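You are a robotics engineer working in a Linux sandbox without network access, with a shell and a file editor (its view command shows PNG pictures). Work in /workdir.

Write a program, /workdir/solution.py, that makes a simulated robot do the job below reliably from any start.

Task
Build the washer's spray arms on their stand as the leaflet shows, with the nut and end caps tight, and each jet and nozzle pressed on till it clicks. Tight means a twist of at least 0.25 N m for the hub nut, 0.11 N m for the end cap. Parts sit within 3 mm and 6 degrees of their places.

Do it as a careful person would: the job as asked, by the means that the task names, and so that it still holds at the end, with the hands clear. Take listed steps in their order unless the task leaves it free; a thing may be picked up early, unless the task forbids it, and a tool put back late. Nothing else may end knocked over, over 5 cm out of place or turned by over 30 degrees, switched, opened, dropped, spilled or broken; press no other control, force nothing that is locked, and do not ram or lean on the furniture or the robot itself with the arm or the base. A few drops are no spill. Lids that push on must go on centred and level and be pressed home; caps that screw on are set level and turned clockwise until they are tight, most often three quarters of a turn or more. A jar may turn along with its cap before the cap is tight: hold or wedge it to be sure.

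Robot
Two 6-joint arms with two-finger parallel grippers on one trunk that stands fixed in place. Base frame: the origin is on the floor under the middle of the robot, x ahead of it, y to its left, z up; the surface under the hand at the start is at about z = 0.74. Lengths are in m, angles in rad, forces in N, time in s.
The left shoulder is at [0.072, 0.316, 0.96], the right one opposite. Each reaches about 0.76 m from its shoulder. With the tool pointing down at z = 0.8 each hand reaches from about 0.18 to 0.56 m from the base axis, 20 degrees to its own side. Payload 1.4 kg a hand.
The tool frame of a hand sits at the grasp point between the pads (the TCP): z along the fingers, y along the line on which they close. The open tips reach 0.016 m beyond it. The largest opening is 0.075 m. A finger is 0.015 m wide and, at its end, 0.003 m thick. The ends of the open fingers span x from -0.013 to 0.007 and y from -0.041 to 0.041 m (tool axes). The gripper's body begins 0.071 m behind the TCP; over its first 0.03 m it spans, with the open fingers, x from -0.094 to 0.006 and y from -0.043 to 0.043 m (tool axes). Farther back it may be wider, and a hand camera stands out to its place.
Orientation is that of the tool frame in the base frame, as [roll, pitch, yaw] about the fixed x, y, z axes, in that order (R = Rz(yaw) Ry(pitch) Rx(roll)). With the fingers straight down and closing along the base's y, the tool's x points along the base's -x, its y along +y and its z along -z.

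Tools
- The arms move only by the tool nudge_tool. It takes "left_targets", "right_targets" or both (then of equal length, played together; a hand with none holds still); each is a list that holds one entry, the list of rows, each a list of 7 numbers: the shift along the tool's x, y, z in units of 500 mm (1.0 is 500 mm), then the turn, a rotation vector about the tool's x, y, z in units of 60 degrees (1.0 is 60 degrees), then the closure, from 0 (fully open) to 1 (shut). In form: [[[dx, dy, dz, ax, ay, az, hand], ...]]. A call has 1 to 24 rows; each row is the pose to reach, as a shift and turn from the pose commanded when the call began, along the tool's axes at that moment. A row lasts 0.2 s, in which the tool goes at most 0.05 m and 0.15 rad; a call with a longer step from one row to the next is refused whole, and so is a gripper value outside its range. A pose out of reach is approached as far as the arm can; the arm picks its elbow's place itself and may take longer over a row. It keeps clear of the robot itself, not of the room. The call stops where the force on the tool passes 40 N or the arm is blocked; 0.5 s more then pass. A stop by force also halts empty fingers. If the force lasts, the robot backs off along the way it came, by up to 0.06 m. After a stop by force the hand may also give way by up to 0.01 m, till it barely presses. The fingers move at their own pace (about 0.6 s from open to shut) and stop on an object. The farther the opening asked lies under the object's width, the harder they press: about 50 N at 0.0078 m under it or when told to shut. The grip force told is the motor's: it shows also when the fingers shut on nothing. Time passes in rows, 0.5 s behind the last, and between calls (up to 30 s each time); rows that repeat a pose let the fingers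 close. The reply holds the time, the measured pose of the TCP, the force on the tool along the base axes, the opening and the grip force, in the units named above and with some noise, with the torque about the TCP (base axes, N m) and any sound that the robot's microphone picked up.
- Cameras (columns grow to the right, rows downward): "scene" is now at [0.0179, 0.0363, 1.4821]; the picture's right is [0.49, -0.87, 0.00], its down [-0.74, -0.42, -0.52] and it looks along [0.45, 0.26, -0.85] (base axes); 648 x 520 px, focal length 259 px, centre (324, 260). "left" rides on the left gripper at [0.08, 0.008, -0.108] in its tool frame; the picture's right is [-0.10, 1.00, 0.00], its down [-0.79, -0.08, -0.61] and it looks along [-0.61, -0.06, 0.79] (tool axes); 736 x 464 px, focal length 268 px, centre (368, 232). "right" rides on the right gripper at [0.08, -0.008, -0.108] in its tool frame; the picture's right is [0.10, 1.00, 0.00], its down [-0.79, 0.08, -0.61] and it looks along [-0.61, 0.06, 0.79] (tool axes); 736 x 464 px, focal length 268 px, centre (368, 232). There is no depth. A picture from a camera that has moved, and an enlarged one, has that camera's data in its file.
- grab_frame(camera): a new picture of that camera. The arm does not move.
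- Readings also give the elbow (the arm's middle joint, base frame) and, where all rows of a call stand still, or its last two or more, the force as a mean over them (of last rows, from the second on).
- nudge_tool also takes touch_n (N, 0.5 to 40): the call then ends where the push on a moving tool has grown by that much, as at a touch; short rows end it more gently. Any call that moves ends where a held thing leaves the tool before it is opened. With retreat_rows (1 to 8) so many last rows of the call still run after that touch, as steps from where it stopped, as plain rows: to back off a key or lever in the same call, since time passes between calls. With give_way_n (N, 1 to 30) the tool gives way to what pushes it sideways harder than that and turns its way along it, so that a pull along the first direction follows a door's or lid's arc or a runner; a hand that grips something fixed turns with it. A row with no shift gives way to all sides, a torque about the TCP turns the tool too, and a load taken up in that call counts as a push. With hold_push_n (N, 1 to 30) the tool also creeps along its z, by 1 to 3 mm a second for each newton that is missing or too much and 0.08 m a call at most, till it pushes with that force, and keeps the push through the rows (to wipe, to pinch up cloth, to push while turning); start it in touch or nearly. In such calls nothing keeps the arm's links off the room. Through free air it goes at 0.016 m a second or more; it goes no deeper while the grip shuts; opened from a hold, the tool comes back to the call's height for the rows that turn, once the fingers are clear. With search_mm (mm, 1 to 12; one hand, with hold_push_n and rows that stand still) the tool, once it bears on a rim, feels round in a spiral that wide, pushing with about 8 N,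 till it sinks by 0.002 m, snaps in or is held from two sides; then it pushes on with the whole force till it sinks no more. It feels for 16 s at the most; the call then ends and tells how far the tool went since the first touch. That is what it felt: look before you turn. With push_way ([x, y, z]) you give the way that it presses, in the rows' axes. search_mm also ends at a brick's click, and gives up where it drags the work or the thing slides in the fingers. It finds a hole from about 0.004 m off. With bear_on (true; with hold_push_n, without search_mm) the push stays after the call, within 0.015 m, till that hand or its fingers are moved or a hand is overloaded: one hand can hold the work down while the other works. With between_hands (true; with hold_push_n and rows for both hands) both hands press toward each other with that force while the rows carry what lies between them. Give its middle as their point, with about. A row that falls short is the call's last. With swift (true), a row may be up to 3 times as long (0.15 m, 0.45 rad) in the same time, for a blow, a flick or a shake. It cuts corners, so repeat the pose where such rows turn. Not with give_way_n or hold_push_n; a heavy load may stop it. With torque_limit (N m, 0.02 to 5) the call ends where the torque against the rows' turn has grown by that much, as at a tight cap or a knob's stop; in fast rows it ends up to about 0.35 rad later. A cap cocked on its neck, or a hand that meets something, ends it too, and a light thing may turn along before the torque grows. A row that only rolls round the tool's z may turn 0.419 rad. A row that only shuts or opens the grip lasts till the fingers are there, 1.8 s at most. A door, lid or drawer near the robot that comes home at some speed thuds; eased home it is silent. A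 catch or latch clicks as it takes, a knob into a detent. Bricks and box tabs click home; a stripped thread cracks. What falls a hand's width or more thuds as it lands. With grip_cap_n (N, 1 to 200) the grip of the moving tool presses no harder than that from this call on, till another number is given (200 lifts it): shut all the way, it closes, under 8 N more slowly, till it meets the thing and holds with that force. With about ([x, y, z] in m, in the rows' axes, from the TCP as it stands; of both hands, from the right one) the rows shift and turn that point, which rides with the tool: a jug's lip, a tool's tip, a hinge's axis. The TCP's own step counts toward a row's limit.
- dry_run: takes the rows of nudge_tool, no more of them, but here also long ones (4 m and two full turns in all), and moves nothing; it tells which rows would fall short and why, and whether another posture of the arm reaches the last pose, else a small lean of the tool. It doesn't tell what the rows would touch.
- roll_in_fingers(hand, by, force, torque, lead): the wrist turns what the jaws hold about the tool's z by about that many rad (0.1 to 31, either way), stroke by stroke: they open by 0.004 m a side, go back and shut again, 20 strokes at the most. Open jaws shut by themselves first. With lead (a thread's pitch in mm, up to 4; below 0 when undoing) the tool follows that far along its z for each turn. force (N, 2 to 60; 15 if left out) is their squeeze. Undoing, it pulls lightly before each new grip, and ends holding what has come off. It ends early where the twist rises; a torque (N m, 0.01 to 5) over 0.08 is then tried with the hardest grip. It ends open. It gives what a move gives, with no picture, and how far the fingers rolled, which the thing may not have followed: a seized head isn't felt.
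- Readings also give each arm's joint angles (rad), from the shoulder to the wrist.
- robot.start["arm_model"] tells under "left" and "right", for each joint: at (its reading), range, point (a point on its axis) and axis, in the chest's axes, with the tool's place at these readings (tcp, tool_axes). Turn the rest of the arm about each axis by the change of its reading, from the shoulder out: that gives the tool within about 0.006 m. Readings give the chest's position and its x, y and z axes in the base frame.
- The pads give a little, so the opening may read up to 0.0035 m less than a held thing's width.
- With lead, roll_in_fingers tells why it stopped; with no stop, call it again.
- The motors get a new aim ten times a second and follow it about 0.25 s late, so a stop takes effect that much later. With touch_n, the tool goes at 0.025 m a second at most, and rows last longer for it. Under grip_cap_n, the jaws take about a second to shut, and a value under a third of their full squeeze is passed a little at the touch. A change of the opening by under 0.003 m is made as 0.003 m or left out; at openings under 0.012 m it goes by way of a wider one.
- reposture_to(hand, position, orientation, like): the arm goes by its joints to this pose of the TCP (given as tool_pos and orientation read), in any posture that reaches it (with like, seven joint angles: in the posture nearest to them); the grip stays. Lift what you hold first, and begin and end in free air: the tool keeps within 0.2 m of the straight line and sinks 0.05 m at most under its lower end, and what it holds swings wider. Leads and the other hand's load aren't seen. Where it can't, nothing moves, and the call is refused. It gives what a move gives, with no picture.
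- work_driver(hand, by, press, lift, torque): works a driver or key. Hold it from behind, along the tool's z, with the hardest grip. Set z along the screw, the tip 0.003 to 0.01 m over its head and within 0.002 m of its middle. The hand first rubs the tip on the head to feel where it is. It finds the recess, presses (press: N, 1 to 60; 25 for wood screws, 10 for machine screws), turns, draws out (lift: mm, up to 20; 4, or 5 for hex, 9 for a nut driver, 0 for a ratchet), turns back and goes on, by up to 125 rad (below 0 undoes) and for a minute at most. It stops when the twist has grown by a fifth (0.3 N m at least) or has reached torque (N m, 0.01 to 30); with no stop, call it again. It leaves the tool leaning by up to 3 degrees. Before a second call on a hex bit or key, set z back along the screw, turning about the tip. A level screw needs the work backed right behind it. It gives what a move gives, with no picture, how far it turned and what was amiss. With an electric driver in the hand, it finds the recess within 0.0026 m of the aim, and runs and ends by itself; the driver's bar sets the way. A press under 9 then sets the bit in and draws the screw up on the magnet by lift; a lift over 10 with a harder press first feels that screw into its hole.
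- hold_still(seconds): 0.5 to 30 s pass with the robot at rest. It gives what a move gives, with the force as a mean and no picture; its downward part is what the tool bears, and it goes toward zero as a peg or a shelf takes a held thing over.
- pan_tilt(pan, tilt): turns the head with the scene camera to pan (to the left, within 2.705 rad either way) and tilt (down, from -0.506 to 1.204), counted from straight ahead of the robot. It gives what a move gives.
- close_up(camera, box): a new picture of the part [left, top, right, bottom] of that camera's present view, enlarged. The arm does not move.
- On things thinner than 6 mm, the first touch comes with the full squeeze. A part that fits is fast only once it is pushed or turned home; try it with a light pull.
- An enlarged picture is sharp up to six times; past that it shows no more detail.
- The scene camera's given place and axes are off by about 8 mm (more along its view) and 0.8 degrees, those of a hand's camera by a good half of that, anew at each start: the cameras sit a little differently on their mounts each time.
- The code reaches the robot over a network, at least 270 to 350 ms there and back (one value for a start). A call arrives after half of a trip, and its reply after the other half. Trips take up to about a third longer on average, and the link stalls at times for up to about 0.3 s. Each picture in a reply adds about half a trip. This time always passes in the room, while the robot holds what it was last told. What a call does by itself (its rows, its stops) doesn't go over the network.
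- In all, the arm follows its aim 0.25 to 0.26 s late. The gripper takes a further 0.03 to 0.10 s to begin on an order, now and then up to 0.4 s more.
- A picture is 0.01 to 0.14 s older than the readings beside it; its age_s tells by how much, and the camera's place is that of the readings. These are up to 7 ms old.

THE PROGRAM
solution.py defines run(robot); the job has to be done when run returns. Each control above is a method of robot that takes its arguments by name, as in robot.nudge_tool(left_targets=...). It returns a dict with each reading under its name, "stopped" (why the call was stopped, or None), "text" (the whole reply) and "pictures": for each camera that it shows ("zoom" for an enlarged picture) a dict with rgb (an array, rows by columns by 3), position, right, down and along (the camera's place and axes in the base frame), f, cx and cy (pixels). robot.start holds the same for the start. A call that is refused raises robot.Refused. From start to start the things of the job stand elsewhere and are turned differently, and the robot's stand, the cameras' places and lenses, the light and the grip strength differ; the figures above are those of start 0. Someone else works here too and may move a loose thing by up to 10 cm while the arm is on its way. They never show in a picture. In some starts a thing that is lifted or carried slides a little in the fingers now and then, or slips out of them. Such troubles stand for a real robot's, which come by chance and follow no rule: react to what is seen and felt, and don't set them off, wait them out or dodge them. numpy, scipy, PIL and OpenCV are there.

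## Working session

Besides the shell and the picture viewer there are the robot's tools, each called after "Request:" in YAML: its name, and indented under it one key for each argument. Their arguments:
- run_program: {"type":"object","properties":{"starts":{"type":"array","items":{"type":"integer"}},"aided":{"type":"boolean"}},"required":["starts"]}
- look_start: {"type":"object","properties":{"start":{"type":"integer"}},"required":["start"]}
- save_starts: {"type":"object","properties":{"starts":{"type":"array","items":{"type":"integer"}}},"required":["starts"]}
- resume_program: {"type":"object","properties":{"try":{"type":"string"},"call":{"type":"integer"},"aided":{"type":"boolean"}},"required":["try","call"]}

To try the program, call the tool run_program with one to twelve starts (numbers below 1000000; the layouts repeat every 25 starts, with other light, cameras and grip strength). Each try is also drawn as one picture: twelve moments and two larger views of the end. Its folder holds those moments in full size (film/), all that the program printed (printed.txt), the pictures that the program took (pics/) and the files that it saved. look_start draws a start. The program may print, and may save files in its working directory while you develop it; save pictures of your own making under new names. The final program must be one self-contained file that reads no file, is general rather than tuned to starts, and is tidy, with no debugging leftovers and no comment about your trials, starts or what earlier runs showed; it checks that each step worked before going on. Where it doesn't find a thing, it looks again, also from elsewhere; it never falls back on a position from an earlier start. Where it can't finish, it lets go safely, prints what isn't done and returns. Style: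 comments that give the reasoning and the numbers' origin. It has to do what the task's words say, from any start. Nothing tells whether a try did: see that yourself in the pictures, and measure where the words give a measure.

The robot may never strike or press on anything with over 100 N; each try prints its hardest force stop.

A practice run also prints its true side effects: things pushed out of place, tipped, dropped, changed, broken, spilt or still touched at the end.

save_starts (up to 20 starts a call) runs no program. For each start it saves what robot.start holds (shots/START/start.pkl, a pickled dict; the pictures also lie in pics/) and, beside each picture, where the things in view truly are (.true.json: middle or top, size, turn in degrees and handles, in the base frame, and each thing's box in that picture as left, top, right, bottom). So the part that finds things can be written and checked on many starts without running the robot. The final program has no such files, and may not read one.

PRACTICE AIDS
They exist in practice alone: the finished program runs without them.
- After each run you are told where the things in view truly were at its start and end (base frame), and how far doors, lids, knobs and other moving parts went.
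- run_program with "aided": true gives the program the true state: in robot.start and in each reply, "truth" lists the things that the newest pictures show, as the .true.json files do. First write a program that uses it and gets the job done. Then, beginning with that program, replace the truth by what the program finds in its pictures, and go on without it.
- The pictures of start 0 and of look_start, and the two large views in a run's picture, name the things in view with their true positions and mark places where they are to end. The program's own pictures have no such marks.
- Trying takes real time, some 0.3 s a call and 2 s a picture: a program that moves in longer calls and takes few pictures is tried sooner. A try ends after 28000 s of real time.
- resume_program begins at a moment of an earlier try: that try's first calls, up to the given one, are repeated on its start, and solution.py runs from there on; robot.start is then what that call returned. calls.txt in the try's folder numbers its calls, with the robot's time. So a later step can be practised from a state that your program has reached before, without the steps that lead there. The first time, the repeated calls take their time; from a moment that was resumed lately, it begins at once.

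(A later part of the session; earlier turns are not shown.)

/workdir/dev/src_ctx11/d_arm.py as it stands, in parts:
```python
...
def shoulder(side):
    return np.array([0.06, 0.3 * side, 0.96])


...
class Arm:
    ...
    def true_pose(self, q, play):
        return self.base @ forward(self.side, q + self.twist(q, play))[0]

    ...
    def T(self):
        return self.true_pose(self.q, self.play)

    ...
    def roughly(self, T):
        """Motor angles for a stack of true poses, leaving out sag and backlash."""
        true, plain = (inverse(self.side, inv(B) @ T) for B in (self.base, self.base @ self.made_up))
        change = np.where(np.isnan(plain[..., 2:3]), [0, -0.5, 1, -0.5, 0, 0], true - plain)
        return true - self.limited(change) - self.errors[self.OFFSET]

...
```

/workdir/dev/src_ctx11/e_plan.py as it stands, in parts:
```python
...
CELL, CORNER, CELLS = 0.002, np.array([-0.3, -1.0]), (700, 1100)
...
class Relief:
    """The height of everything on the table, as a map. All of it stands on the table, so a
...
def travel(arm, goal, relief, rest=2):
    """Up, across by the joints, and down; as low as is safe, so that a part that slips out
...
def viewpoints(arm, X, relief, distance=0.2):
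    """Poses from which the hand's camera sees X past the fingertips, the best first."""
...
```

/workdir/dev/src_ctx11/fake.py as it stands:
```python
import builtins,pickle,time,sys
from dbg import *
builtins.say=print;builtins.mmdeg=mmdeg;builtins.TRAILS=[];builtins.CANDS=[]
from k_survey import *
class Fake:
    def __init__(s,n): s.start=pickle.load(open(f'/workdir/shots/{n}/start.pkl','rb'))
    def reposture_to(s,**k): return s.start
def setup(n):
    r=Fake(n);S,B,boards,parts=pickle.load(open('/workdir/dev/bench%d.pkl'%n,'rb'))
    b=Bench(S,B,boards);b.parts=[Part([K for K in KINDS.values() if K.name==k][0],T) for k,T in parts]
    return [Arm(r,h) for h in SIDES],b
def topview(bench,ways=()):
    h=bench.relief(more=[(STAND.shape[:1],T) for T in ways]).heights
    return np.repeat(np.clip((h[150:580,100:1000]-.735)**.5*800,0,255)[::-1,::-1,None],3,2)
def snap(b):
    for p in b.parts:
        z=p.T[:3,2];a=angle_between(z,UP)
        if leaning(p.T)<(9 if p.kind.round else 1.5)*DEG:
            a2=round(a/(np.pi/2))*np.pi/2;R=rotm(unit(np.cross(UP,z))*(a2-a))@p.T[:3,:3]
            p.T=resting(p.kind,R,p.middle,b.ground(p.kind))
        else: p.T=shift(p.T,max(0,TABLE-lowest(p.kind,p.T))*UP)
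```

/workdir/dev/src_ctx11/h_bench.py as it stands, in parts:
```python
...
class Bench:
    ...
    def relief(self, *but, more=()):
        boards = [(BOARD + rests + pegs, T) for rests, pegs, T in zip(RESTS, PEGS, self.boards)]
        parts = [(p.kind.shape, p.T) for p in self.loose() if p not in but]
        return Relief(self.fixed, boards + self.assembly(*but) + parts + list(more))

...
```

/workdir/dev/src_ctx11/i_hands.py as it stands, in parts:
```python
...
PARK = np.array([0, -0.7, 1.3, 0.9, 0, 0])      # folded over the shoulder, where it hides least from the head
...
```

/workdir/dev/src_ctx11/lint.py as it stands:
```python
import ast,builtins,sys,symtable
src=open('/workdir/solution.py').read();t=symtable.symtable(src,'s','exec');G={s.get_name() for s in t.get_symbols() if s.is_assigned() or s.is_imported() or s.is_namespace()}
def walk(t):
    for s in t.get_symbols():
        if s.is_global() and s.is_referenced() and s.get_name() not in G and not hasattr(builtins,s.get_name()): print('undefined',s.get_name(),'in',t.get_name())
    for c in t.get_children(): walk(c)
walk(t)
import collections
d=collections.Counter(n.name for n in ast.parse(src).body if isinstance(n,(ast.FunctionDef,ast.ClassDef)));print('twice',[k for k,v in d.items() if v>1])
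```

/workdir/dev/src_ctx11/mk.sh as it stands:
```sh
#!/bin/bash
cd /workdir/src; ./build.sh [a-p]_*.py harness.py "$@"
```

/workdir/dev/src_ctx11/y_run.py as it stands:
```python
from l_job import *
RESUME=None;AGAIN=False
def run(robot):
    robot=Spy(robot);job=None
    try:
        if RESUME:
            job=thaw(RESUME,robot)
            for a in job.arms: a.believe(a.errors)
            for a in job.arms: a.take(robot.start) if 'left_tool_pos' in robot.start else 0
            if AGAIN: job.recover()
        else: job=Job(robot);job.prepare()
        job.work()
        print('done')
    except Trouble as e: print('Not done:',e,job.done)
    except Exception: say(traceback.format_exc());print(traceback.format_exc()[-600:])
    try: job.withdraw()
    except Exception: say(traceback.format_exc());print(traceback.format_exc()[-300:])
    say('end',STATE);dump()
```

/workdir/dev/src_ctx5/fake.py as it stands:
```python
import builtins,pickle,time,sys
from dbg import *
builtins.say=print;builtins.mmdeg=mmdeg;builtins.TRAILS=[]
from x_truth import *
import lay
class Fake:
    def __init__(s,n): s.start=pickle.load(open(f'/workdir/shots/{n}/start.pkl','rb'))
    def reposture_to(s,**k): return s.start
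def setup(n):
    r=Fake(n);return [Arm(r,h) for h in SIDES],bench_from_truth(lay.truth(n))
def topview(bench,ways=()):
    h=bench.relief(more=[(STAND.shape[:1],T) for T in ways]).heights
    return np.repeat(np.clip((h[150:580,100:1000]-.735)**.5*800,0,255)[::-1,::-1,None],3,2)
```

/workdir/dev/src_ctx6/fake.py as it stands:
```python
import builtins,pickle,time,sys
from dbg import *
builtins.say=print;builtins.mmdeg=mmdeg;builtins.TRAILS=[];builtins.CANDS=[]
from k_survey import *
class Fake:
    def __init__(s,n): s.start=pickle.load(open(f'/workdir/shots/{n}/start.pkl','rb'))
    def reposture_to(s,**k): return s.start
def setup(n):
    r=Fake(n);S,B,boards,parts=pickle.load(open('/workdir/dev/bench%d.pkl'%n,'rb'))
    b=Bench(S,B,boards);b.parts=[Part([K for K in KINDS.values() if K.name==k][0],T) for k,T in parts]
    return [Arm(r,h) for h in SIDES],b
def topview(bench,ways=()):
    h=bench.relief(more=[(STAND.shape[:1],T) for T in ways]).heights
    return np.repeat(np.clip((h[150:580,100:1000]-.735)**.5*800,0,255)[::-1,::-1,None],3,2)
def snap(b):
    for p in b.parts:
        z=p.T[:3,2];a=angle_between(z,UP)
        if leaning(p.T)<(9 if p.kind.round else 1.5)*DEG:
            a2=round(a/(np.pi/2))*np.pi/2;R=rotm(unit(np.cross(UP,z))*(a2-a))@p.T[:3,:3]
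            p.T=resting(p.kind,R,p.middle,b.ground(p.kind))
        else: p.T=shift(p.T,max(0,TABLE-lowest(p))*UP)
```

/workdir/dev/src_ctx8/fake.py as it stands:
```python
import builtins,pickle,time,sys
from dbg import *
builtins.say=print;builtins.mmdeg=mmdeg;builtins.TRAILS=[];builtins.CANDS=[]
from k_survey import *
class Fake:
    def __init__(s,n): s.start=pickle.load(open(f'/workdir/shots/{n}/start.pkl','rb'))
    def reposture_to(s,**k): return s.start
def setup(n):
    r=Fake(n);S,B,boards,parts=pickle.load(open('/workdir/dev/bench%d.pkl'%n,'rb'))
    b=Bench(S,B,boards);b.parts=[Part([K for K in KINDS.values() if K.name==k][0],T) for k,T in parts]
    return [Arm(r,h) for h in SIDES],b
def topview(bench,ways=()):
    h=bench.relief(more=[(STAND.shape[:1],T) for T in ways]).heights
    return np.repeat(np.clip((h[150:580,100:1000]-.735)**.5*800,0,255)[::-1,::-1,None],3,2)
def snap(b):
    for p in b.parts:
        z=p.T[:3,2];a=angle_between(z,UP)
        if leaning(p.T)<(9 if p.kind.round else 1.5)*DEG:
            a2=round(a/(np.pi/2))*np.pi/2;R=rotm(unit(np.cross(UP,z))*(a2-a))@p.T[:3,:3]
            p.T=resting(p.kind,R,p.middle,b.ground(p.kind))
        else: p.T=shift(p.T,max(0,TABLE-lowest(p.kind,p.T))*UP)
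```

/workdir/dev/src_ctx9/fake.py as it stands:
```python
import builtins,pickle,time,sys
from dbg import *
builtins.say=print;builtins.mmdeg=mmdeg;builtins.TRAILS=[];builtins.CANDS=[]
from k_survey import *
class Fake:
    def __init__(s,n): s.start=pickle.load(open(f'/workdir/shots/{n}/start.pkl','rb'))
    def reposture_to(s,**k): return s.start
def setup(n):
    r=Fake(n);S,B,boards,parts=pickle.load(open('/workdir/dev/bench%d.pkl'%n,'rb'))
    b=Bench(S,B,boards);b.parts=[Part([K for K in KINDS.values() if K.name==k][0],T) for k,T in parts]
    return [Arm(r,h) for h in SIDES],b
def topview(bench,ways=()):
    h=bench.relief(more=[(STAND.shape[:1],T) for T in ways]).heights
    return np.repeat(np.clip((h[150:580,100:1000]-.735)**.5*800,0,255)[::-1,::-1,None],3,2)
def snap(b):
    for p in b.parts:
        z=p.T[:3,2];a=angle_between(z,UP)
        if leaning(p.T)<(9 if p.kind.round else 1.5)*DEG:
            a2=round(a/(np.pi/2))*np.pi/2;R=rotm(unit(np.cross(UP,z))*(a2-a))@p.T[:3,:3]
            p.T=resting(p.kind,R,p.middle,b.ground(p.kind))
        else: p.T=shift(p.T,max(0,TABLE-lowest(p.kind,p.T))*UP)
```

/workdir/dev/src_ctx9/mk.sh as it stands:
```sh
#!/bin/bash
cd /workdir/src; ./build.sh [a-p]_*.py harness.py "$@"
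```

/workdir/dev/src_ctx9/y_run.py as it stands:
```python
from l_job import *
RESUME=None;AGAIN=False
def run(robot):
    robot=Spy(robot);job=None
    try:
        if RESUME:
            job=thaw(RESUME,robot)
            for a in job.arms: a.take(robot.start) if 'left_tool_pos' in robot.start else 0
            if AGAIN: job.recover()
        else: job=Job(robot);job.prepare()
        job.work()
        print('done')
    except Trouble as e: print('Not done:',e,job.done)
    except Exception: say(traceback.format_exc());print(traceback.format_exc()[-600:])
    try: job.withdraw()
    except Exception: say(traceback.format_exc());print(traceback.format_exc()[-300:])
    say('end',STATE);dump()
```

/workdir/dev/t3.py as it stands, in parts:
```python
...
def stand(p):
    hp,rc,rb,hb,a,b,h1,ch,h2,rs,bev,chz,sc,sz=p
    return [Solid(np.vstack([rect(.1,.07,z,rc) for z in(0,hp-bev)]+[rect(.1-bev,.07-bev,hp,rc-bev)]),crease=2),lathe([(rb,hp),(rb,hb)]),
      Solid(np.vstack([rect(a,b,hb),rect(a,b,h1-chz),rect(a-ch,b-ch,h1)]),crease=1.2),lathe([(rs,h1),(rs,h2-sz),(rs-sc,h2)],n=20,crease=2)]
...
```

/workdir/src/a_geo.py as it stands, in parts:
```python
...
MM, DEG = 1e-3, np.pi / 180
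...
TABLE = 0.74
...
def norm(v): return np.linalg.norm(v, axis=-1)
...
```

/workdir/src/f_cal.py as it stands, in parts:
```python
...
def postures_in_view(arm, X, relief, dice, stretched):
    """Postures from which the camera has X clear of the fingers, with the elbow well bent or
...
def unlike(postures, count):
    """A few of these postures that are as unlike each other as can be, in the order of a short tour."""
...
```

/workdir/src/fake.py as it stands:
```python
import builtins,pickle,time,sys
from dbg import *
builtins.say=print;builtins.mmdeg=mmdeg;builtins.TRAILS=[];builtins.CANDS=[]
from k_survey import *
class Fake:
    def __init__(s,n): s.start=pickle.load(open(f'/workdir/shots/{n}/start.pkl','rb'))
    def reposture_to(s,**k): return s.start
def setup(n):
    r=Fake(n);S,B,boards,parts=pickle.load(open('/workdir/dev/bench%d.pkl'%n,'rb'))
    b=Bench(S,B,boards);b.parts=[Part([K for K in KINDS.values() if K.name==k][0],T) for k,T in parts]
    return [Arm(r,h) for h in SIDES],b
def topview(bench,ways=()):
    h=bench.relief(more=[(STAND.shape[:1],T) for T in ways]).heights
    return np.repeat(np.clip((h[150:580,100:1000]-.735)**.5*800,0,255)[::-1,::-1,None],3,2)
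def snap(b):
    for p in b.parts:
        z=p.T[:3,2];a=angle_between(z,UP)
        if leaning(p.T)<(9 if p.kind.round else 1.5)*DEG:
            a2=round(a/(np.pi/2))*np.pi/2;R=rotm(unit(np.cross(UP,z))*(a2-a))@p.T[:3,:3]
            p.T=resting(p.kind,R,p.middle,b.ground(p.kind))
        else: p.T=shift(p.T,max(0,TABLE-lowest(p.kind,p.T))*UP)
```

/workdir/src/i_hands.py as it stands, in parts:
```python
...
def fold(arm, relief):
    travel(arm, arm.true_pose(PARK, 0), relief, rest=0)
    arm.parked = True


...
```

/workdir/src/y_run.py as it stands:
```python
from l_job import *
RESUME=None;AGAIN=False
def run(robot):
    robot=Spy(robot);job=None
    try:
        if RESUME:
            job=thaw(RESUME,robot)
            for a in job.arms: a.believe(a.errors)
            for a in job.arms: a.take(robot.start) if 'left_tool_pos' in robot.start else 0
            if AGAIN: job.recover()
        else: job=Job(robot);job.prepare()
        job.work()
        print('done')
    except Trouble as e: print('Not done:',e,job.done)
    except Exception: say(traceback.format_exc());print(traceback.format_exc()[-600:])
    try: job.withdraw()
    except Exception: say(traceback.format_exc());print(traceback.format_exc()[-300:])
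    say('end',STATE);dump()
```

```bash
cd /workdir/src && cat > t56.py <<'E'
from fake import *
import builtins
builtins.say=lambda *a:None
bad=0
for n in range(20):
    arms,b=setup(n);arms[0].other,arms[1].other=arms[::-1];rel=b.relief();out=[]
    for a in arms:
        def follow(path,rest=2,a=a,**k): a.q=np.array(path[-1]);a.n=len(path);return True
        a.follow=follow;a.restate=lambda:None
        fold(a,Relief(np.full(CELLS, TABLE + 0.125, np.float32), []));out.append(a.n);P=a.q.copy()
        assert np.abs(P-PARK).max()<.02,P
        dice=np.random.default_rng(0);no=0;tot=0
        goals=[a.true_pose(q,0) for s,c in((0,9),(1,3)) for q in unlike(postures_in_view(a,b.stand.T[:3,3],rel,dice,s),c)]
        for p in b.parts:
            if min(arms,key=lambda arm:norm(p.middle-shoulder(arm.side))) is a: goals+=viewpoints(a,p.middle,rel,.19)[:1]
        for g in goals:
            a.q=P.copy();tot+=1
            try: travel(a,g,rel);fold(a,rel)
            except Trouble as e: no+=1;print('   ',e,(a.roughly(g)/DEG).round(),g[:3,3])
        out.append((no,tot))
    print(n,out,flush=True)
E
time python t56.py
```

```text
0 [18, (0, 21), 17, (0, 19)]
1 [15, (0, 20), 16, (0, 20)]
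2 [17, (0, 20), 16, (0, 20)]
3 [16, (0, 20), 16, (0, 20)]
4 [16, (0, 20), 17, (0, 20)]
5 [15, (0, 20), 16, (0, 20)]
6 [21, (0, 23), 17, (0, 12)]
7 [15, (0, 19), 18, (0, 21)]
8 [15, (0, 20), 15, (0, 20)]
9 [15, (0, 20), 17, (0, 20)]
10 [17, (0, 20), 17, (0, 20)]
11 [16, (0, 20), 16, (0, 20)]
12 [15, (0, 20), 15, (0, 20)]
13 [15, (0, 19), 18, (0, 21)]
14 [15, (0, 20), 17, (0, 20)]
15 [17, (0, 20), 17, (0, 20)]
16 [15, (0, 20), 17, (0, 20)]
17 [16, (0, 20), 15, (0, 20)]
18 [16, (0, 20), 16, (0, 20)]
19 [17, (0, 20), 17, (0, 20)]
real	1m9.803s
user	1m8.031s
sys	0m0.598s
```

```bash
cd /workdir/src && ./mk.sh y_run.py; python lint.py; cp -r /workdir/src /workdir/dev/src_ctx12 2>/dev/null
```

```text
twice []
```

Request:
run_program:
  starts: [6,7,9,10,11,12,15,16]
  aided: true

```text
start 6: the program ran to its end; ended at 777 s after 338 calls; force stops 0; side effects: none; picture: runs/035_start6/film.png
truly, at the start (base frame, m): arm stand middle [0.388, 0.434, 0.802], turned 140.0 degrees; bearing ring middle [0.18, 0.854, 0.752], turned -86.0 degrees; wash arm middle [0.216, 0.626, 0.772], turned 45.0 degrees; arm spacer middle [0.671, 0.159, 0.756], turned -132.0 degrees; rinse arm middle [0.541, 0.301, 0.768], turned 45.0 degrees; thrust washer middle [0.605, 0.18, 0.76], turned -45.0 degrees; hub nut middle [0.392, 0.137, 0.75], turned -94.0 degrees; end cap middle [0.024, 0.645, 0.757], turned 91.0 degrees; end cap middle [0.074, 0.668, 0.757], turned -45.0 degrees; wash jet middle [0.02, 0.541, 0.751], turned 55.0 degrees; wash jet middle [0.117, 0.619, 0.757], turned -45.0 degrees; wash jet middle [0.193, 0.691, 0.757], turned 76.0 degrees; wash jet middle [0.105, 0.749, 0.757], turned 33.0 degrees; rinse nozzle middle [0.426, 0.175,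 0.757], turned 148.0 degrees; rinse nozzle middle [0.53, 0.205, 0.757], turned -45.0 degrees; rinse nozzle middle [0.561, 0.239, 0.757], turned 64.0 degrees
truly, at the end (base frame, m): arm stand middle [0.388, 0.434, 0.802], turned 140.0 degrees; wash arm middle [0.388, 0.435, 0.804], turned -40.0 degrees; arm spacer middle [0.387, 0.433, 0.818], turned -89.0 degrees; rinse arm middle [0.378, 0.011, 0.751], turned -46.0 degrees; thrust washer middle [0.605, 0.18, 0.76], turned -45.0 degrees; hub nut middle [0.392, 0.137, 0.75], turned -94.0 degrees; end cap middle [0.024, 0.645, 0.757], turned 91.0 degrees; end cap middle [0.074, 0.668, 0.757], turned -45.0 degrees; wash jet middle [0.117, 0.619, 0.757], turned -45.0 degrees; wash jet middle [0.193, 0.691, 0.757], turned 76.0 degrees; wash jet middle [0.105, 0.749, 0.757], turned 33.0 degrees; rinse nozzle middle [0.426, 0.175, 0.757], turned 148.0 degrees; rinse nozzle middle [0.53, 0.205, 0.757], turned -45.0 degrees; rinse nozzle middle [0.561, 0.239, 0.757], turned 64.0 degrees; rinse nozzle middle [0.752, 0.332, 0.757], turned 175.0 degrees
Setback: the rinse arm has been moved
Setback: the rinse arm is not where it was
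Setback: the rinse arm is not where it was
Setback: found no rinse arm
Setback: no hand can get at the rinse arm
Setback: the rinse arm is not where it was
Setback: no hand can get at the rinse arm
Not done: too many setbacks 3

start 7: the program ran to its end; ended at 1718 s after 843 calls; force stops 0; side effects: none; picture: runs/035_start7/film.png
truly, at the start (base frame, m): arm stand middle [0.526, -0.192, 0.802], turned -114.0 degrees; bearing ring middle [0.613, 0.229, 0.752], turned 32.0 degrees; wash arm middle [0.545, 0.04, 0.772], turned 0.0 degrees; arm spacer middle [0.619, -0.545, 0.757], turned 32.0 degrees; rinse arm middle [0.545, -0.42, 0.768], turned 0.0 degrees; thrust washer middle [0.505, -0.55, 0.76], turned -90.0 degrees; hub nut middle [0.371, -0.579, 0.758], turned 167.0 degrees; end cap middle [0.41, 0.17, 0.757], turned -90.0 degrees; end cap middle [0.475, 0.17, 0.757], turned -90.0 degrees; wash jet middle [0.26, 0.163, 0.749], turned -80.0 degrees; wash jet middle [0.474, 0.091, 0.757], turned -178.0 degrees; wash jet middle [0.492, -0.008, 0.749], turned 86.0 degrees; wash jet middle [0.711, 0.192, 0.757], turned 168.0 degrees; rinse nozzle middle [0.362, -0.359, 0.749], turned -40.0 degrees; rinse nozzle middle [0.546, -0.51, 0.757], turned -58.0 degrees; rinse nozzle middle [0.485, -0.466, 0.757], turned 8.0 degrees
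truly, at the end (base frame, m): arm stand middle [0.349, -0.189, 0.802], turned -109.0 degrees; bearing ring middle [0.35, -0.189, 0.784], turned 34.0 degrees; wash arm middle [0.349, -0.189, 0.804], turned 69.0 degrees; arm spacer middle [0.348, -0.189, 0.818], turned 134.0 degrees; rinse arm middle [0.349, -0.188, 0.838], turned -21.0 degrees; hub nut middle [0.349, -0.189, 0.855], turned 124.0 degrees; end cap middle [0.293, -0.33, 0.818], turned -83.0 degrees; end cap middle [0.404, -0.047, 0.818], turned -135.0 degrees; wash jet middle [0.367, -0.14, 0.818], turned -99.0 degrees; wash jet middle [0.33, -0.237, 0.818], turned -126.0 degrees; wash jet middle [0.313, -0.28, 0.818], turned -77.0 degrees; wash jet middle [0.384, -0.097, 0.818], turned 88.0 degrees; rinse nozzle middle [0.291, -0.166, 0.851], turned 137.0 degrees; rinse nozzle middle [0.407, -0.211, 0.851], turned -15.0 degrees; rinse nozzle middle [0.459, -0.231, 0.851], turned 39.0 degrees; rinse nozzle middle [0.239, -0.146, 0.851], turned 74.0 degrees
done

start 9: the program ran to its end; ended at 1832 s after 878 calls; force stops 0; side effects: none; picture: runs/035_start9/film.png
truly, at the start (base frame, m): arm stand middle [0.48, 0.163, 0.802], turned -68.0 degrees; bearing ring middle [0.634, 0.577, 0.752], turned 135.0 degrees; wash arm middle [0.545, 0.44, 0.772], turned 0.0 degrees; arm spacer middle [0.656, -0.173, 0.757], turned 60.0 degrees; rinse arm middle [0.545, -0.02, 0.768], turned 0.0 degrees; thrust washer middle [0.505, -0.15, 0.76], turned -90.0 degrees; hub nut middle [0.391, -0.127, 0.758], turned -91.0 degrees; end cap middle [0.234, 0.48, 0.75], turned -48.0 degrees; end cap middle [0.475, 0.57, 0.757], turned -90.0 degrees; wash jet middle [0.366, 0.371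, 0.749], turned -13.0 degrees; wash jet middle [0.494, 0.51, 0.757], turned 60.0 degrees; wash jet middle [0.53, 0.505, 0.757], turned -90.0 degrees; wash jet middle [0.489, 0.642, 0.75], turned 178.0 degrees; rinse nozzle middle [0.427, -0.179, 0.757], turned 10.0 degrees; rinse nozzle middle [0.47, -0.08, 0.757], turned -90.0 degrees; rinse nozzle middle [0.549, -0.093, 0.757], turned 108.0 degrees
truly, at the end (base frame, m): arm stand middle [0.358, 0.195, 0.802], turned -69.0 degrees; bearing ring middle [0.356, 0.195, 0.784], turned 149.0 degrees; wash arm middle [0.358, 0.195, 0.804], turned -70.0 degrees; arm spacer middle [0.357, 0.195, 0.818], turned 104.0 degrees; rinse arm middle [0.358, 0.196, 0.838], turned 19.0 degrees; thrust washer middle [0.358, 0.195, 0.843], turned -18.0 degrees; hub nut middle [0.358, 0.195, 0.855], turned -146.0 degrees; end cap middle [0.41, 0.052, 0.818], turned -73.0 degrees; end cap middle [0.306, 0.338, 0.819], turned 171.0 degrees; wash jet middle [0.391, 0.103, 0.818], turned 128.0 degrees; wash jet middle [0.375, 0.146, 0.818], turned -105.0 degrees; wash jet middle [0.34, 0.244, 0.818], turned 160.0 degrees; wash jet middle [0.324, 0.287, 0.818], turned 128.0 degrees; rinse nozzle middle [0.299, 0.175, 0.851], turned -7.0 degrees; rinse nozzle middle [0.469, 0.234, 0.851], turned -37.0 degrees; rinse nozzle middle [0.416, 0.216, 0.851], turned 172.0 degrees
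Setback: the jet has been moved
done

start 10: the program ran to its end; ended at 673 s after 296 calls; force stops 0; side effects: none; picture: runs/035_start10/film.png
truly, at the start (base frame, m): arm stand middle [0.463, 0.146, 0.802], turned 18.0 degrees; bearing ring middle [0.643, 0.547, 0.752], turned -105.0 degrees; wash arm middle [0.545, 0.39, 0.772], turned 0.0 degrees; arm spacer middle [0.729, -0.158, 0.755], turned -141.0 degrees; rinse arm middle [0.545, -0.07, 0.768], turned 0.0 degrees; thrust washer middle [0.505, -0.2, 0.76], turned -90.0 degrees; hub nut middle [0.343, -0.078, 0.75], turned -6.0 degrees; end cap middle [0.224, 0.411, 0.75], turned 1.0 degrees; end cap middle [0.475, 0.52, 0.757], turned -90.0 degrees; wash jet middle [0.253, 0.469, 0.749], turned -170.0 degrees; wash jet middle [0.47, 0.455, 0.757], turned -90.0 degrees; wash jet middle [0.53, 0.455, 0.757], turned -90.0 degrees; wash jet middle [0.567, 0.618, 0.749], turned 81.0 degrees; rinse nozzle middle [0.442, -0.026, 0.749], turned -173.0 degrees; rinse nozzle middle [0.492, -0.159, 0.757], turned -71.0 degrees; rinse nozzle middle [0.555, -0.153, 0.757], turned -168.0 degrees
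truly, at the end (base frame, m): arm stand middle [0.354, 0.191, 0.802], turned 38.0 degrees; bearing ring middle [0.353, 0.19, 0.784], turned 129.0 degrees; wash arm middle [0.354, 0.191, 0.804], turned 38.0 degrees; arm spacer middle [0.227, -0.067, 0.75], turned -52.0 degrees; rinse arm middle [0.545, -0.07, 0.768], turned 0.0 degrees; thrust washer middle [0.505, -0.2, 0.76], turned -90.0 degrees; hub nut middle [0.343, -0.078, 0.75], turned -6.0 degrees; end cap middle [0.224, 0.411, 0.75], turned 1.0 degrees; end cap middle [0.475, 0.52, 0.757], turned -90.0 degrees; wash jet middle [0.253, 0.469, 0.749], turned -170.0 degrees; wash jet middle [0.47, 0.455, 0.757], turned -90.0 degrees; wash jet middle [0.53, 0.455, 0.757], turned -90.0 degrees; wash jet middle [0.567, 0.618, 0.749], turned 81.0 degrees
Setback: the left arm was stopped on its way
Setback: the left arm was stopped on its way
Setback: the left arm was stopped on its way
Setback: the left arm was stopped on its way
Setback: the left arm was stopped on its way
Setback: the left arm was stopped on its way
Setback: the left arm was stopped on its way
Not done: too many setbacks 2

start 11: the program ran to its end; ended at 1915 s after 926 calls; force stops 0; side effects: none; picture: runs/035_start11/film.png
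truly, at the start (base frame, m): arm stand middle [0.498, 0.087, 0.802], turned -73.0 degrees; bearing ring middle [0.574, 0.472, 0.752], turned 135.0 degrees; wash arm middle [0.495, 0.289, 0.765], turned 171.0 degrees; arm spacer middle [0.585, -0.25, 0.757], turned 41.0 degrees; rinse arm middle [0.537, -0.115, 0.768], turned 1.0 degrees; thrust washer middle [0.5, -0.246, 0.76], turned -89.0 degrees; hub nut middle [0.398, -0.267, 0.758], turned 30.0 degrees; end cap middle [0.41, 0.47, 0.757], turned -90.0 degrees; end cap middle [0.437, 0.399, 0.757], turned -134.0 degrees; wash jet middle [0.281, 0.385, 0.749], turned -60.0 degrees; wash jet middle [0.571, 0.372, 0.757], turned 78.0 degrees; wash jet middle [0.513, 0.401, 0.757], turned -53.0 degrees; wash jet middle [0.646, 0.418, 0.757], turned 54.0 degrees; rinse nozzle middle [0.379, -0.135, 0.757], turned 176.0 degrees; rinse nozzle middle [0.511, -0.17, 0.757], turned 174.0 degrees; rinse nozzle middle [0.574, -0.166, 0.757], turned 115.0 degrees
truly, at the end (base frame, m): arm stand middle [0.331, 0.059, 0.802], turned -92.0 degrees; bearing ring middle [0.332, 0.06, 0.784], turned 66.0 degrees; wash arm middle [0.331, 0.059, 0.804], turned 86.0 degrees; rinse arm middle [0.331, 0.059, 0.838], turned -4.0 degrees; hub nut middle [0.331, 0.059, 0.855], turned -76.0 degrees; end cap middle [0.341, 0.211, 0.818], turned -164.0 degrees; end cap middle [0.321, -0.093, 0.818], turned 160.0 degrees; wash jet middle [0.338, 0.157, 0.818], turned -64.0 degrees; wash jet middle [0.325, -0.039, 0.818], turned -16.0 degrees; wash jet middle [0.328, 0.007, 0.818], turned -121.0 degrees; wash jet middle [0.335, 0.111, 0.818], turned -51.0 degrees; rinse nozzle middle [0.449, 0.052, 0.851], turned -162.0 degrees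; rinse nozzle middle [0.393, 0.055, 0.851], turned -155.0 degrees; rinse nozzle middle [0.269, 0.063, 0.851], turned 165.0 degrees; rinse nozzle middle [0.213, 0.066, 0.851], turned 5.0 degrees
Setback: the jet has been moved
Setback: the nozzle does not go on
done

start 12: the program ran to its end; ended at 2026 s after 960 calls; force stops 0; side effects: none; picture: runs/035_start12/film.png
truly, at the start (base frame, m): arm stand middle [0.526, -0.184, 0.802], turned -50.0 degrees; bearing ring middle [0.69, 0.235, 0.75], turned -53.0 degrees; wash arm middle [0.545, 0.04, 0.772], turned 0.0 degrees; arm spacer middle [0.63, -0.491, 0.757], turned 48.0 degrees; rinse arm middle [0.551, -0.379, 0.76], turned -179.0 degrees; thrust washer middle [0.505, -0.55, 0.76], turned -90.0 degrees; hub nut middle [0.453, -0.547, 0.758], turned -82.0 degrees; end cap middle [0.41, 0.17, 0.757], turned -90.0 degrees; end cap middle [0.475, 0.17, 0.757], turned -90.0 degrees; wash jet middle [0.333, 0.168, 0.749], turned 164.0 degrees; wash jet middle [0.47, 0.105, 0.757], turned -90.0 degrees; wash jet middle [0.53, 0.105, 0.757], turned -90.0 degrees; wash jet middle [0.634, 0.118, 0.757], turned 126.0 degrees; rinse nozzle middle [0.389, -0.551, 0.757], turned -74.0 degrees; rinse nozzle middle [0.47, -0.48, 0.757], turned -90.0 degrees; rinse nozzle middle [0.54, -0.451, 0.757], turned -115.0 degrees
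truly, at the end (base frame, m): arm stand middle [0.361, -0.177, 0.802], turned -54.0 degrees; bearing ring middle [0.362, -0.176, 0.784], turned -100.0 degrees; wash arm middle [0.361, -0.176, 0.804], turned -56.0 degrees; arm spacer middle [0.36, -0.177, 0.818], turned 135.0 degrees; rinse arm middle [0.361, -0.176, 0.838], turned -146.0 degrees; hub nut middle [0.361, -0.177, 0.855], turned -125.0 degrees; end cap middle [0.275, -0.051, 0.818], turned -140.0 degrees; end cap middle [0.447, -0.302, 0.818], turned -84.0 degrees; wash jet middle [0.332, -0.133, 0.818], turned 179.0 degrees; wash jet middle [0.416, -0.257, 0.818], turned 176.0 degrees; wash jet middle [0.39, -0.219, 0.818], turned -27.0 degrees; wash jet middle [0.306, -0.095, 0.818], turned 79.0 degrees; rinse nozzle middle [0.309, -0.211, 0.851], turned 88.0 degrees; rinse nozzle middle [0.413, -0.142, 0.851], turned -32.0 degrees; rinse nozzle middle [0.459, -0.111, 0.851], turned -72.0 degrees; rinse nozzle middle [0.263, -0.242, 0.851], turned 36.0 degrees
Setback: the fingers missed the jet
done

start 15: the program ran to its end; ended at 1751 s after 868 calls; force stops 0; side effects: none; picture: runs/035_start15/film.png
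truly, at the start (base frame, m): arm stand middle [0.526, 0.137, 0.802], turned 37.0 degrees; bearing ring middle [0.664, 0.507, 0.752], turned -101.0 degrees; wash arm middle [0.545, 0.34, 0.772], turned 0.0 degrees; arm spacer middle [0.73, -0.2, 0.755], turned -115.0 degrees; rinse arm middle [0.545, -0.12, 0.768], turned 0.0 degrees; thrust washer middle [0.505, -0.25, 0.76], turned -90.0 degrees; hub nut middle [0.336, -0.245, 0.75], turned 94.0 degrees; end cap middle [0.41, 0.47, 0.757], turned -90.0 degrees; end cap middle [0.475, 0.47, 0.757], turned -90.0 degrees; wash jet middle [0.288, 0.443, 0.749], turned 29.0 degrees; wash jet middle [0.489, 0.398, 0.757], turned 68.0 degrees; wash jet middle [0.53, 0.405, 0.757], turned -90.0 degrees; wash jet middle [0.571, 0.488, 0.757], turned 15.0 degrees; rinse nozzle middle [0.394, -0.23, 0.757], turned 79.0 degrees; rinse nozzle middle [0.47, -0.18, 0.757], turned -90.0 degrees; rinse nozzle middle [0.507, -0.165, 0.757], turned 22.0 degrees
truly, at the end (base frame, m): arm stand middle [0.363, 0.147, 0.802], turned 47.0 degrees; bearing ring middle [0.363, 0.147, 0.784], turned 151.0 degrees; wash arm middle [0.362, 0.147, 0.804], turned 44.0 degrees; arm spacer middle [0.362, 0.147, 0.818], turned -49.0 degrees; rinse arm middle [0.363, 0.147, 0.838], turned -46.0 degrees; thrust washer middle [0.363, 0.147, 0.843], turned -84.0 degrees; hub nut middle [0.363, 0.147, 0.855], turned 119.0 degrees; end cap middle [0.254, 0.041, 0.818], turned 179.0 degrees; end cap middle [0.471, 0.253, 0.818], turned -91.0 degrees; wash jet middle [0.292, 0.078, 0.818], turned -29.0 degrees; wash jet middle [0.325, 0.111, 0.818], turned -57.0 degrees; wash jet middle [0.4, 0.183, 0.818], turned -146.0 degrees; wash jet middle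 [0.433, 0.215, 0.818], turned 22.0 degrees; rinse nozzle middle [0.32, 0.192, 0.851], turned 81.0 degrees; rinse nozzle middle [0.406, 0.102, 0.851], turned -101.0 degrees; rinse nozzle middle [0.445, 0.062, 0.851], turned 18.0 degrees
Setback: the spacer is not where it was
done

start 16: the program ran to its end; ended at 1814 s after 871 calls; force stops 0; side effects: none; picture: runs/035_start16/film.png
truly, at the start (base frame, m): arm stand middle [0.552, 0.101, 0.802], turned 45.0 degrees; bearing ring middle [0.628, 0.51, 0.752], turned 31.0 degrees; wash arm middle [0.545, 0.34, 0.772], turned 0.0 degrees; arm spacer middle [0.481, -0.315, 0.755], turned -112.0 degrees; rinse arm middle [0.545, -0.12, 0.768], turned 0.0 degrees; thrust washer middle [0.505, -0.25, 0.76], turned -90.0 degrees; hub nut middle [0.357, -0.092, 0.753], turned 47.0 degrees; end cap middle [0.409, 0.496, 0.757], turned 89.0 degrees; end cap middle [0.475, 0.47, 0.757], turned -90.0 degrees; wash jet middle [0.371, 0.437, 0.757], turned 145.0 degrees; wash jet middle [0.47, 0.405, 0.757], turned -90.0 degrees; wash jet middle [0.53, 0.405, 0.757], turned -90.0 degrees; wash jet middle [0.486, 0.544, 0.749], turned -180.0 degrees; rinse nozzle middle [0.36, -0.28, 0.747], turned 91.0 degrees; rinse nozzle middle [0.47, -0.18, 0.757], turned -90.0 degrees; rinse nozzle middle [0.558, -0.201, 0.757], turned -136.0 degrees
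truly, at the end (base frame, m): arm stand middle [0.365, 0.125, 0.802], turned 55.0 degrees; bearing ring middle [0.366, 0.126, 0.784], turned -75.0 degrees; wash arm middle [0.364, 0.125, 0.804], turned 53.0 degrees; arm spacer middle [0.365, 0.125, 0.818], turned 18.0 degrees; rinse arm middle [0.365, 0.126, 0.838], turned -38.0 degrees; thrust washer middle [0.365, 0.125, 0.843], turned -65.0 degrees; hub nut middle [0.365, 0.125, 0.855], turned -75.0 degrees; end cap middle [0.455, 0.247, 0.818], turned 24.0 degrees; end cap middle [0.274, 0.003, 0.818], turned -149.0 degrees; wash jet middle [0.334, 0.083, 0.818], turned 55.0 degrees; wash jet middle [0.306, 0.046, 0.818], turned -146.0 degrees; wash jet middle [0.395, 0.167, 0.818], turned 69.0 degrees; wash jet middle [0.423, 0.204, 0.818], turned 176.0 degrees; rinse nozzle middle [0.316, 0.163, 0.851], turned -8.0 degrees; rinse nozzle middle [0.458, 0.054, 0.851], turned -115.0 degrees; rinse nozzle middle [0.414, 0.088, 0.851], turned -68.0 degrees
done
```

```bash
cd /workdir/src; cat s.sh f.sh; grep -n "SETBACK" -B12 /workdir/runs/035_start10/out.txt | cut -c1-330 | head -80
```

```text
#!/bin/bash
cd /workdir/runs; for d in $1_start*; do echo "== $d"; grep -n "SETBACK\|REFUSED\|NOT ON\|stopped\|out of reach\| rake \|thud\|Error" $d/out.txt | grep -v "torque" | sed 's/  */ /g; s/[(]\(.[a-z_]*.\), [0-9]*[)]/\1/g' | tr -d "'" | cut -c1-${W:-200}; done
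#!/bin/bash
# f.sh run start lines [extra exclusions]
sed -n $3p /workdir/runs/$1_start$2/out.txt | sed 's/  */ /g' | grep -v "locate\|cand \|flat \|True \[\|found \|torque_limit\|board ${4:+\|$4}" | cut -c1-${W:-170}
293-      dip 2.5 -> [ 0.2 -0.2  1.3] [-8.1, -1.4, 3.3]
294-      dip 1.3 -> [ 0.5 -0.3  2. ] [-14.1, -1.9, 1.3]
295-   shut 0.0446 54.7 [ 0.6 -0.3  2.1 -1.  -0.5  0.8]
296-   grip spacer 0.94 0.84 change [-0.6  0.6 -1.2 -0.3 -0.2  0.1] middle [ 4.3  0.6 11.1] width 0.0446
297-   grip spacer 0.87 0.88 change [ 0.3 -0.5  0.3  0.3 -0.5 -0.1] middle [ 4.6  0.1 11.4] width 0.0446
298-      dip 8.3 -> [-5.7 -2.4  1.6] [0.5, -1.2, 3.8]
299-      dip 1.6 -> [-6.5 -2.6  0.3] [1.1, -0.2, 4.2]
300-   put [-6.2 -2.4  0.3 -0.7  1.5  0.2]
301-      locate spacer [(0.72, 17), (0.78, 23), (0.79, 21), (0.81, 20), (0.93, 2), (0.94, 2), (0.94, 2), (0.93, 2), (0.94, 2), (0.93, 2), (0.94, 2)]
302-   inspect spacer 0.94 [-0.7  3.8 -1.4] [0.0277 0.0049 0.9996] ground 0.7379
303-   plan spacer 3.4 left tilts [5, 5] roomy 1 1 to None
304-   [191 nudge_tool 421s] {} ["left hand out of reach, approached as far as the arm can: row 23 (row 23: the arm would meet the robot's body; short by 0.007 m and 0.0 rad)"]
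305:SETBACK the left arm was stopped on its way [('fill', 2446), ('fetch', 2392), ('pick', 1631), ('approach', 1606), ('go', 1515), ('travel', 977), ('follow', 699)]
--
383-      cand hub nut 0.49 0.3 [0.4374 0.3574 0.755 ]
384-      locate hub nut [(0.4, 93), (0.4, 90), (0.34, 94), (0.36, 89), (0.53, 66), (0.56, 68), (0.44, 63), (0.38, 61), (0.37, 68), (0.34, 77), (0.38, 79)]
385-      cand hub nut 0.56 0.3 [0.3672 0.1551 0.755 ]
386-      locate hub nut [(0.26, 89), (0.31, 3), (0.21, 117), (0.4, 65), (0.51, 116), (0.37, 119), (0.38, 107), (0.4, 111), (0.3, 116), (0.27, 121), (0.35, 126)]
387-      cand hub nut 0.51 0.3 [0.388  0.3578 0.755 ]
388-      locate hub nut [(0.3, 88), (0.28, 94), (0.31, 88), (0.55, 65), (0.58, 116), (0.35, 118), (0.4, 107), (0.55, 115), (0.39, 116), (0.35, 124), (0.36, 125)]
389-      cand hub nut 0.58 0.29 [0.6596 0.3579 0.755 ]
390-   found hub nut 0.82 [ 0.3501 -0.0686  0.75  ] 1
391-      locate spacer [(0.73, 16), (0.78, 22), (0.81, 22), (0.81, 19), (0.95, 2), (0.95, 2), (0.95, 2), (0.95, 1), (0.95, 2), (0.95, 2), (0.95, 2)]
392-   inspect spacer 0.95 [-1.4  1.4 -0.2] [ 0.0283 -0.001   0.9996] ground 0.7391
393-   plan spacer 3.8 left tilts [10, 10] roomy 1 1 to None
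394-   [208 nudge_tool 462s] {} ["left hand out of reach, approached as far as the arm can: row 23 (row 23: the arm would meet the robot's body; short by 0.01 m and 0.017 rad)"]
395:SETBACK the left arm was stopped on its way [('fill', 2446), ('fetch', 2392), ('pick', 1631), ('approach', 1606), ('go', 1515), ('travel', 977), ('follow', 699)]
--
479-      cand hub nut 0.57 0.29 [0.6596 0.3579 0.755 ]
480-   found hub nut 0.81 [ 0.35   -0.0683  0.75  ] 2
481-      locate end cap [(0.3, 91), (0.23, 90), (0.33, 91), (0.39, 90), (0.45, 89), (0.42, 88), (0.45, 86), (0.46, 87), (0.43, 89), (0.42, 94), (0.45, 90)]
482-      cand end cap 0.46 0.56 [0.2494 0.1656 0.755 ]
483-      locate end cap [(0.41, 88), (0.46, 90), (0.6, 96), (0.63, 84), (0.61, 96), (0.49, 82), (0.26, 77), (0.38, 79), (0.62, 84), (0.63, 84), (0.63, 84)]
484-      cand end cap 0.63 0.23 [0.299  0.1056 0.755 ]
485-      locate end cap [(0.21, 178), (0.29, 91), (0.31, 91), (0.44, 96), (0.47, 84), (0.22, 86), (0.3, 82), (0.31, 82), (0.47, 84), (0.47, 84), (0.47, 84)]
486-      cand end cap 0.47 0.21 [0.3668 0.1571 0.755 ]
487-      locate spacer [(0.71, 16), (0.79, 21), (0.8, 22), (0.82, 21), (0.94, 1), (0.94, 1), (0.94, 1), (0.94, 1), (0.94, 1), (0.94, 2), (0.94, 2)]
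488-   inspect spacer 0.94 [-0.9  0.6 -0.3] [0.0221 0.0092 0.9997] ground 0.7392
489-   plan spacer 3.9 left tilts [10, 10] roomy 1 1 to None
490-   [225 nudge_tool 502s] {} ["left hand out of reach, approached as far as the arm can: row 23 (row 23: the arm would meet the robot's body; short by 0.009 m and 0.017 rad)"]
491:SETBACK the left arm was stopped on its way [('fill', 2446), ('fetch', 2392), ('pick', 1631), ('approach', 1606), ('go', 1515), ('travel', 977), ('follow', 699)]
--
575-      cand hub nut 0.53 0.29 [0.6596 0.3579 0.755 ]
576-   found hub nut 0.82 [ 0.3502 -0.0685  0.75  ] 1
577-      locate end cap [(0.29, 92), (0.22, 87), (0.34, 93), (0.39, 89), (0.45, 89), (0.42, 88), (0.43, 86), (0.45, 87), (0.44, 91), (0.44, 92), (0.45, 90)]
578-      cand end cap 0.45 0.56 [0.2494 0.1656 0.755 ]
579-      locate end cap [(0.4, 89), (0.6, 96), (0.45, 92), (0.62, 96), (0.62, 84), (0.47, 82), (0.24, 73), (0.48, 81), (0.61, 84), (0.62, 84), (0.62, 84)]
580-      cand end cap 0.62 0.22 [0.2971 0.1051 0.755 ]
581-      locate end cap [(0.25, 156), (0.31, 92), (0.34, 92), (0.29, 84), (0.32, 96), (0.32, 94), (0.46, 84), (0.33, 91), (0.33, 92), (0.3, 96), (0.28, 100)]
582-      cand end cap 0.46 0.21 [0.3702 0.16   0.755 ]
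583-      locate spacer [(0.74, 15), (0.81, 22), (0.82, 22), (0.84, 23), (0.95, 1), (0.95, 1), (0.95, 1), (0.95, 1), (0.94, 1), (0.95, 1), (0.95, 1)]
584-   inspect spacer 0.95 [-1.2  0.7 -0.2] [0.0204 0.0029 0.9998] ground 0.7393
585-   plan spacer 4.0 left tilts [15, 15] roomy 1 1 to None
586-   [242 nudge_tool 543s] {} ["left hand out of reach, approached as far as the arm can: row 23 (row 23: the arm would meet the robot's body; short by 0.007 m and 0.0 rad)"]
587:SETBACK the left arm was stopped on its way [('fill', 2446), ('fetch', 2392), ('pick', 1631), ('approach', 1606), ('go', 1515), ('travel', 977), ('follow', 699)]
--
672-   found hub nut 0.82 [ 0.3502 -0.0684  0.75  ] 1
673-      locate end cap [(0.24, 91), (0.45, 112), (0.34, 92), (0.38, 92), (0.44, 93), (0.42, 92), (0.43, 87), (0.44, 91), (0.4, 95), (0.41, 95), (0.3, 101)]
674-      cand end cap 0.44 0.56 [0.2494 0.1656 0.755 ]
675-      locate end cap [(0.41, 91), (0.49, 89), (0.62, 96), (0.61, 96), (0.63, 84), (0.48, 81), (0.26, 76), (0.42, 78), (0.62, 84), (0.62, 84), (0.62, 84)]
676-      cand end cap 0.63 0.23 [0.299  0.1056 0.755 ]
677-      locate end cap [(0.19, 92), (0.42, 97), (0.32, 92), (0.45, 96), (0.46, 84), (0.31, 82), (0.31, 80), (0.31, 80), (0.45, 84), (0.45, 84), (0.45, 84)]
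678-      cand end cap 0.46 0.21 [0.3702 0.16   0.755 ]
679-   found end cap 0.59 [0.3048 0.1171 0.7706] 84
680-      locate spacer [(0.55, 25), (0.8, 23), (0.8, 21), (0.82, 23), (0.95, 2), (0.95, 1), (0.95, 1), (0.95, 1), (0.95, 1), (0.95, 2), (0.95, 2)]
681-   inspect spacer 0.95 [-1.2  0.3 -0.5] [0.0226 0.0024 0.9997] ground 0.739
682-   plan spacer 4.6 left tilts [10, 10] roomy 1 1 to None
683-   [259 nudge_tool 584s] {} ["left hand out of reach, approached as far as the arm can: row 23 (row 23: the arm would meet the robot's body; short by 0.006 m and 0.0 rad)"]
684:SETBACK the left arm was stopped on its way [('fill', 2446), ('fetch', 2392), ('pick', 1631), ('approach', 1606), ('go', 1515), ('travel', 977), ('follow', 699)]
--
769-   found hub nut 0.81 [ 0.3501 -0.0684  0.75  ] 2
770-      locate end cap [(0.44, 112), (0.24, 90), (0.36, 92), (0.37, 91), (0.43, 89), (0.4, 87), (0.38, 84), (0.44, 86), (0.44, 92), (0.43, 92), (0.35, 97)]
771-      cand end cap 0.44 0.56 [0.2494 0.1656 0.755 ]
772-      locate end cap [(0.45, 91), (0.42, 89), (0.57, 96), (0.38, 92), (0.46, 87), (0.58, 96), (0.58, 96), (0.57, 96), (0.58, 96), (0.31, 104), (0.25, 103)]
773-      cand end cap 0.58 0.23 [0.299  0.1056 0.755 ]
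774-      locate end cap [(0.32, 120), (0.31, 94), (0.28, 86), (0.27, 92), (0.3, 83), (0.32, 95), (0.22, 89), (0.3, 94), (0.3, 94), (0.27, 97), (0.26, 100)]
775-      cand end cap 0.32 0.21 [0.3702 0.16   0.755 ]
776-   found end cap 0.54 [0.3092 0.1201 0.7675] 96
777-      locate spacer [(0.72, 15), (0.81, 23), (0.8, 22), (0.82, 19), (0.95, 1), (0.95, 1), (0.95, 1), (0.95, 1), (0.94, 1), (0.95, 1), (0.94, 1)]
778-   inspect spacer 0.95 [-1.   0.3 -0.2] [ 0.0152 -0.0027  0.9999] ground 0.7394
```

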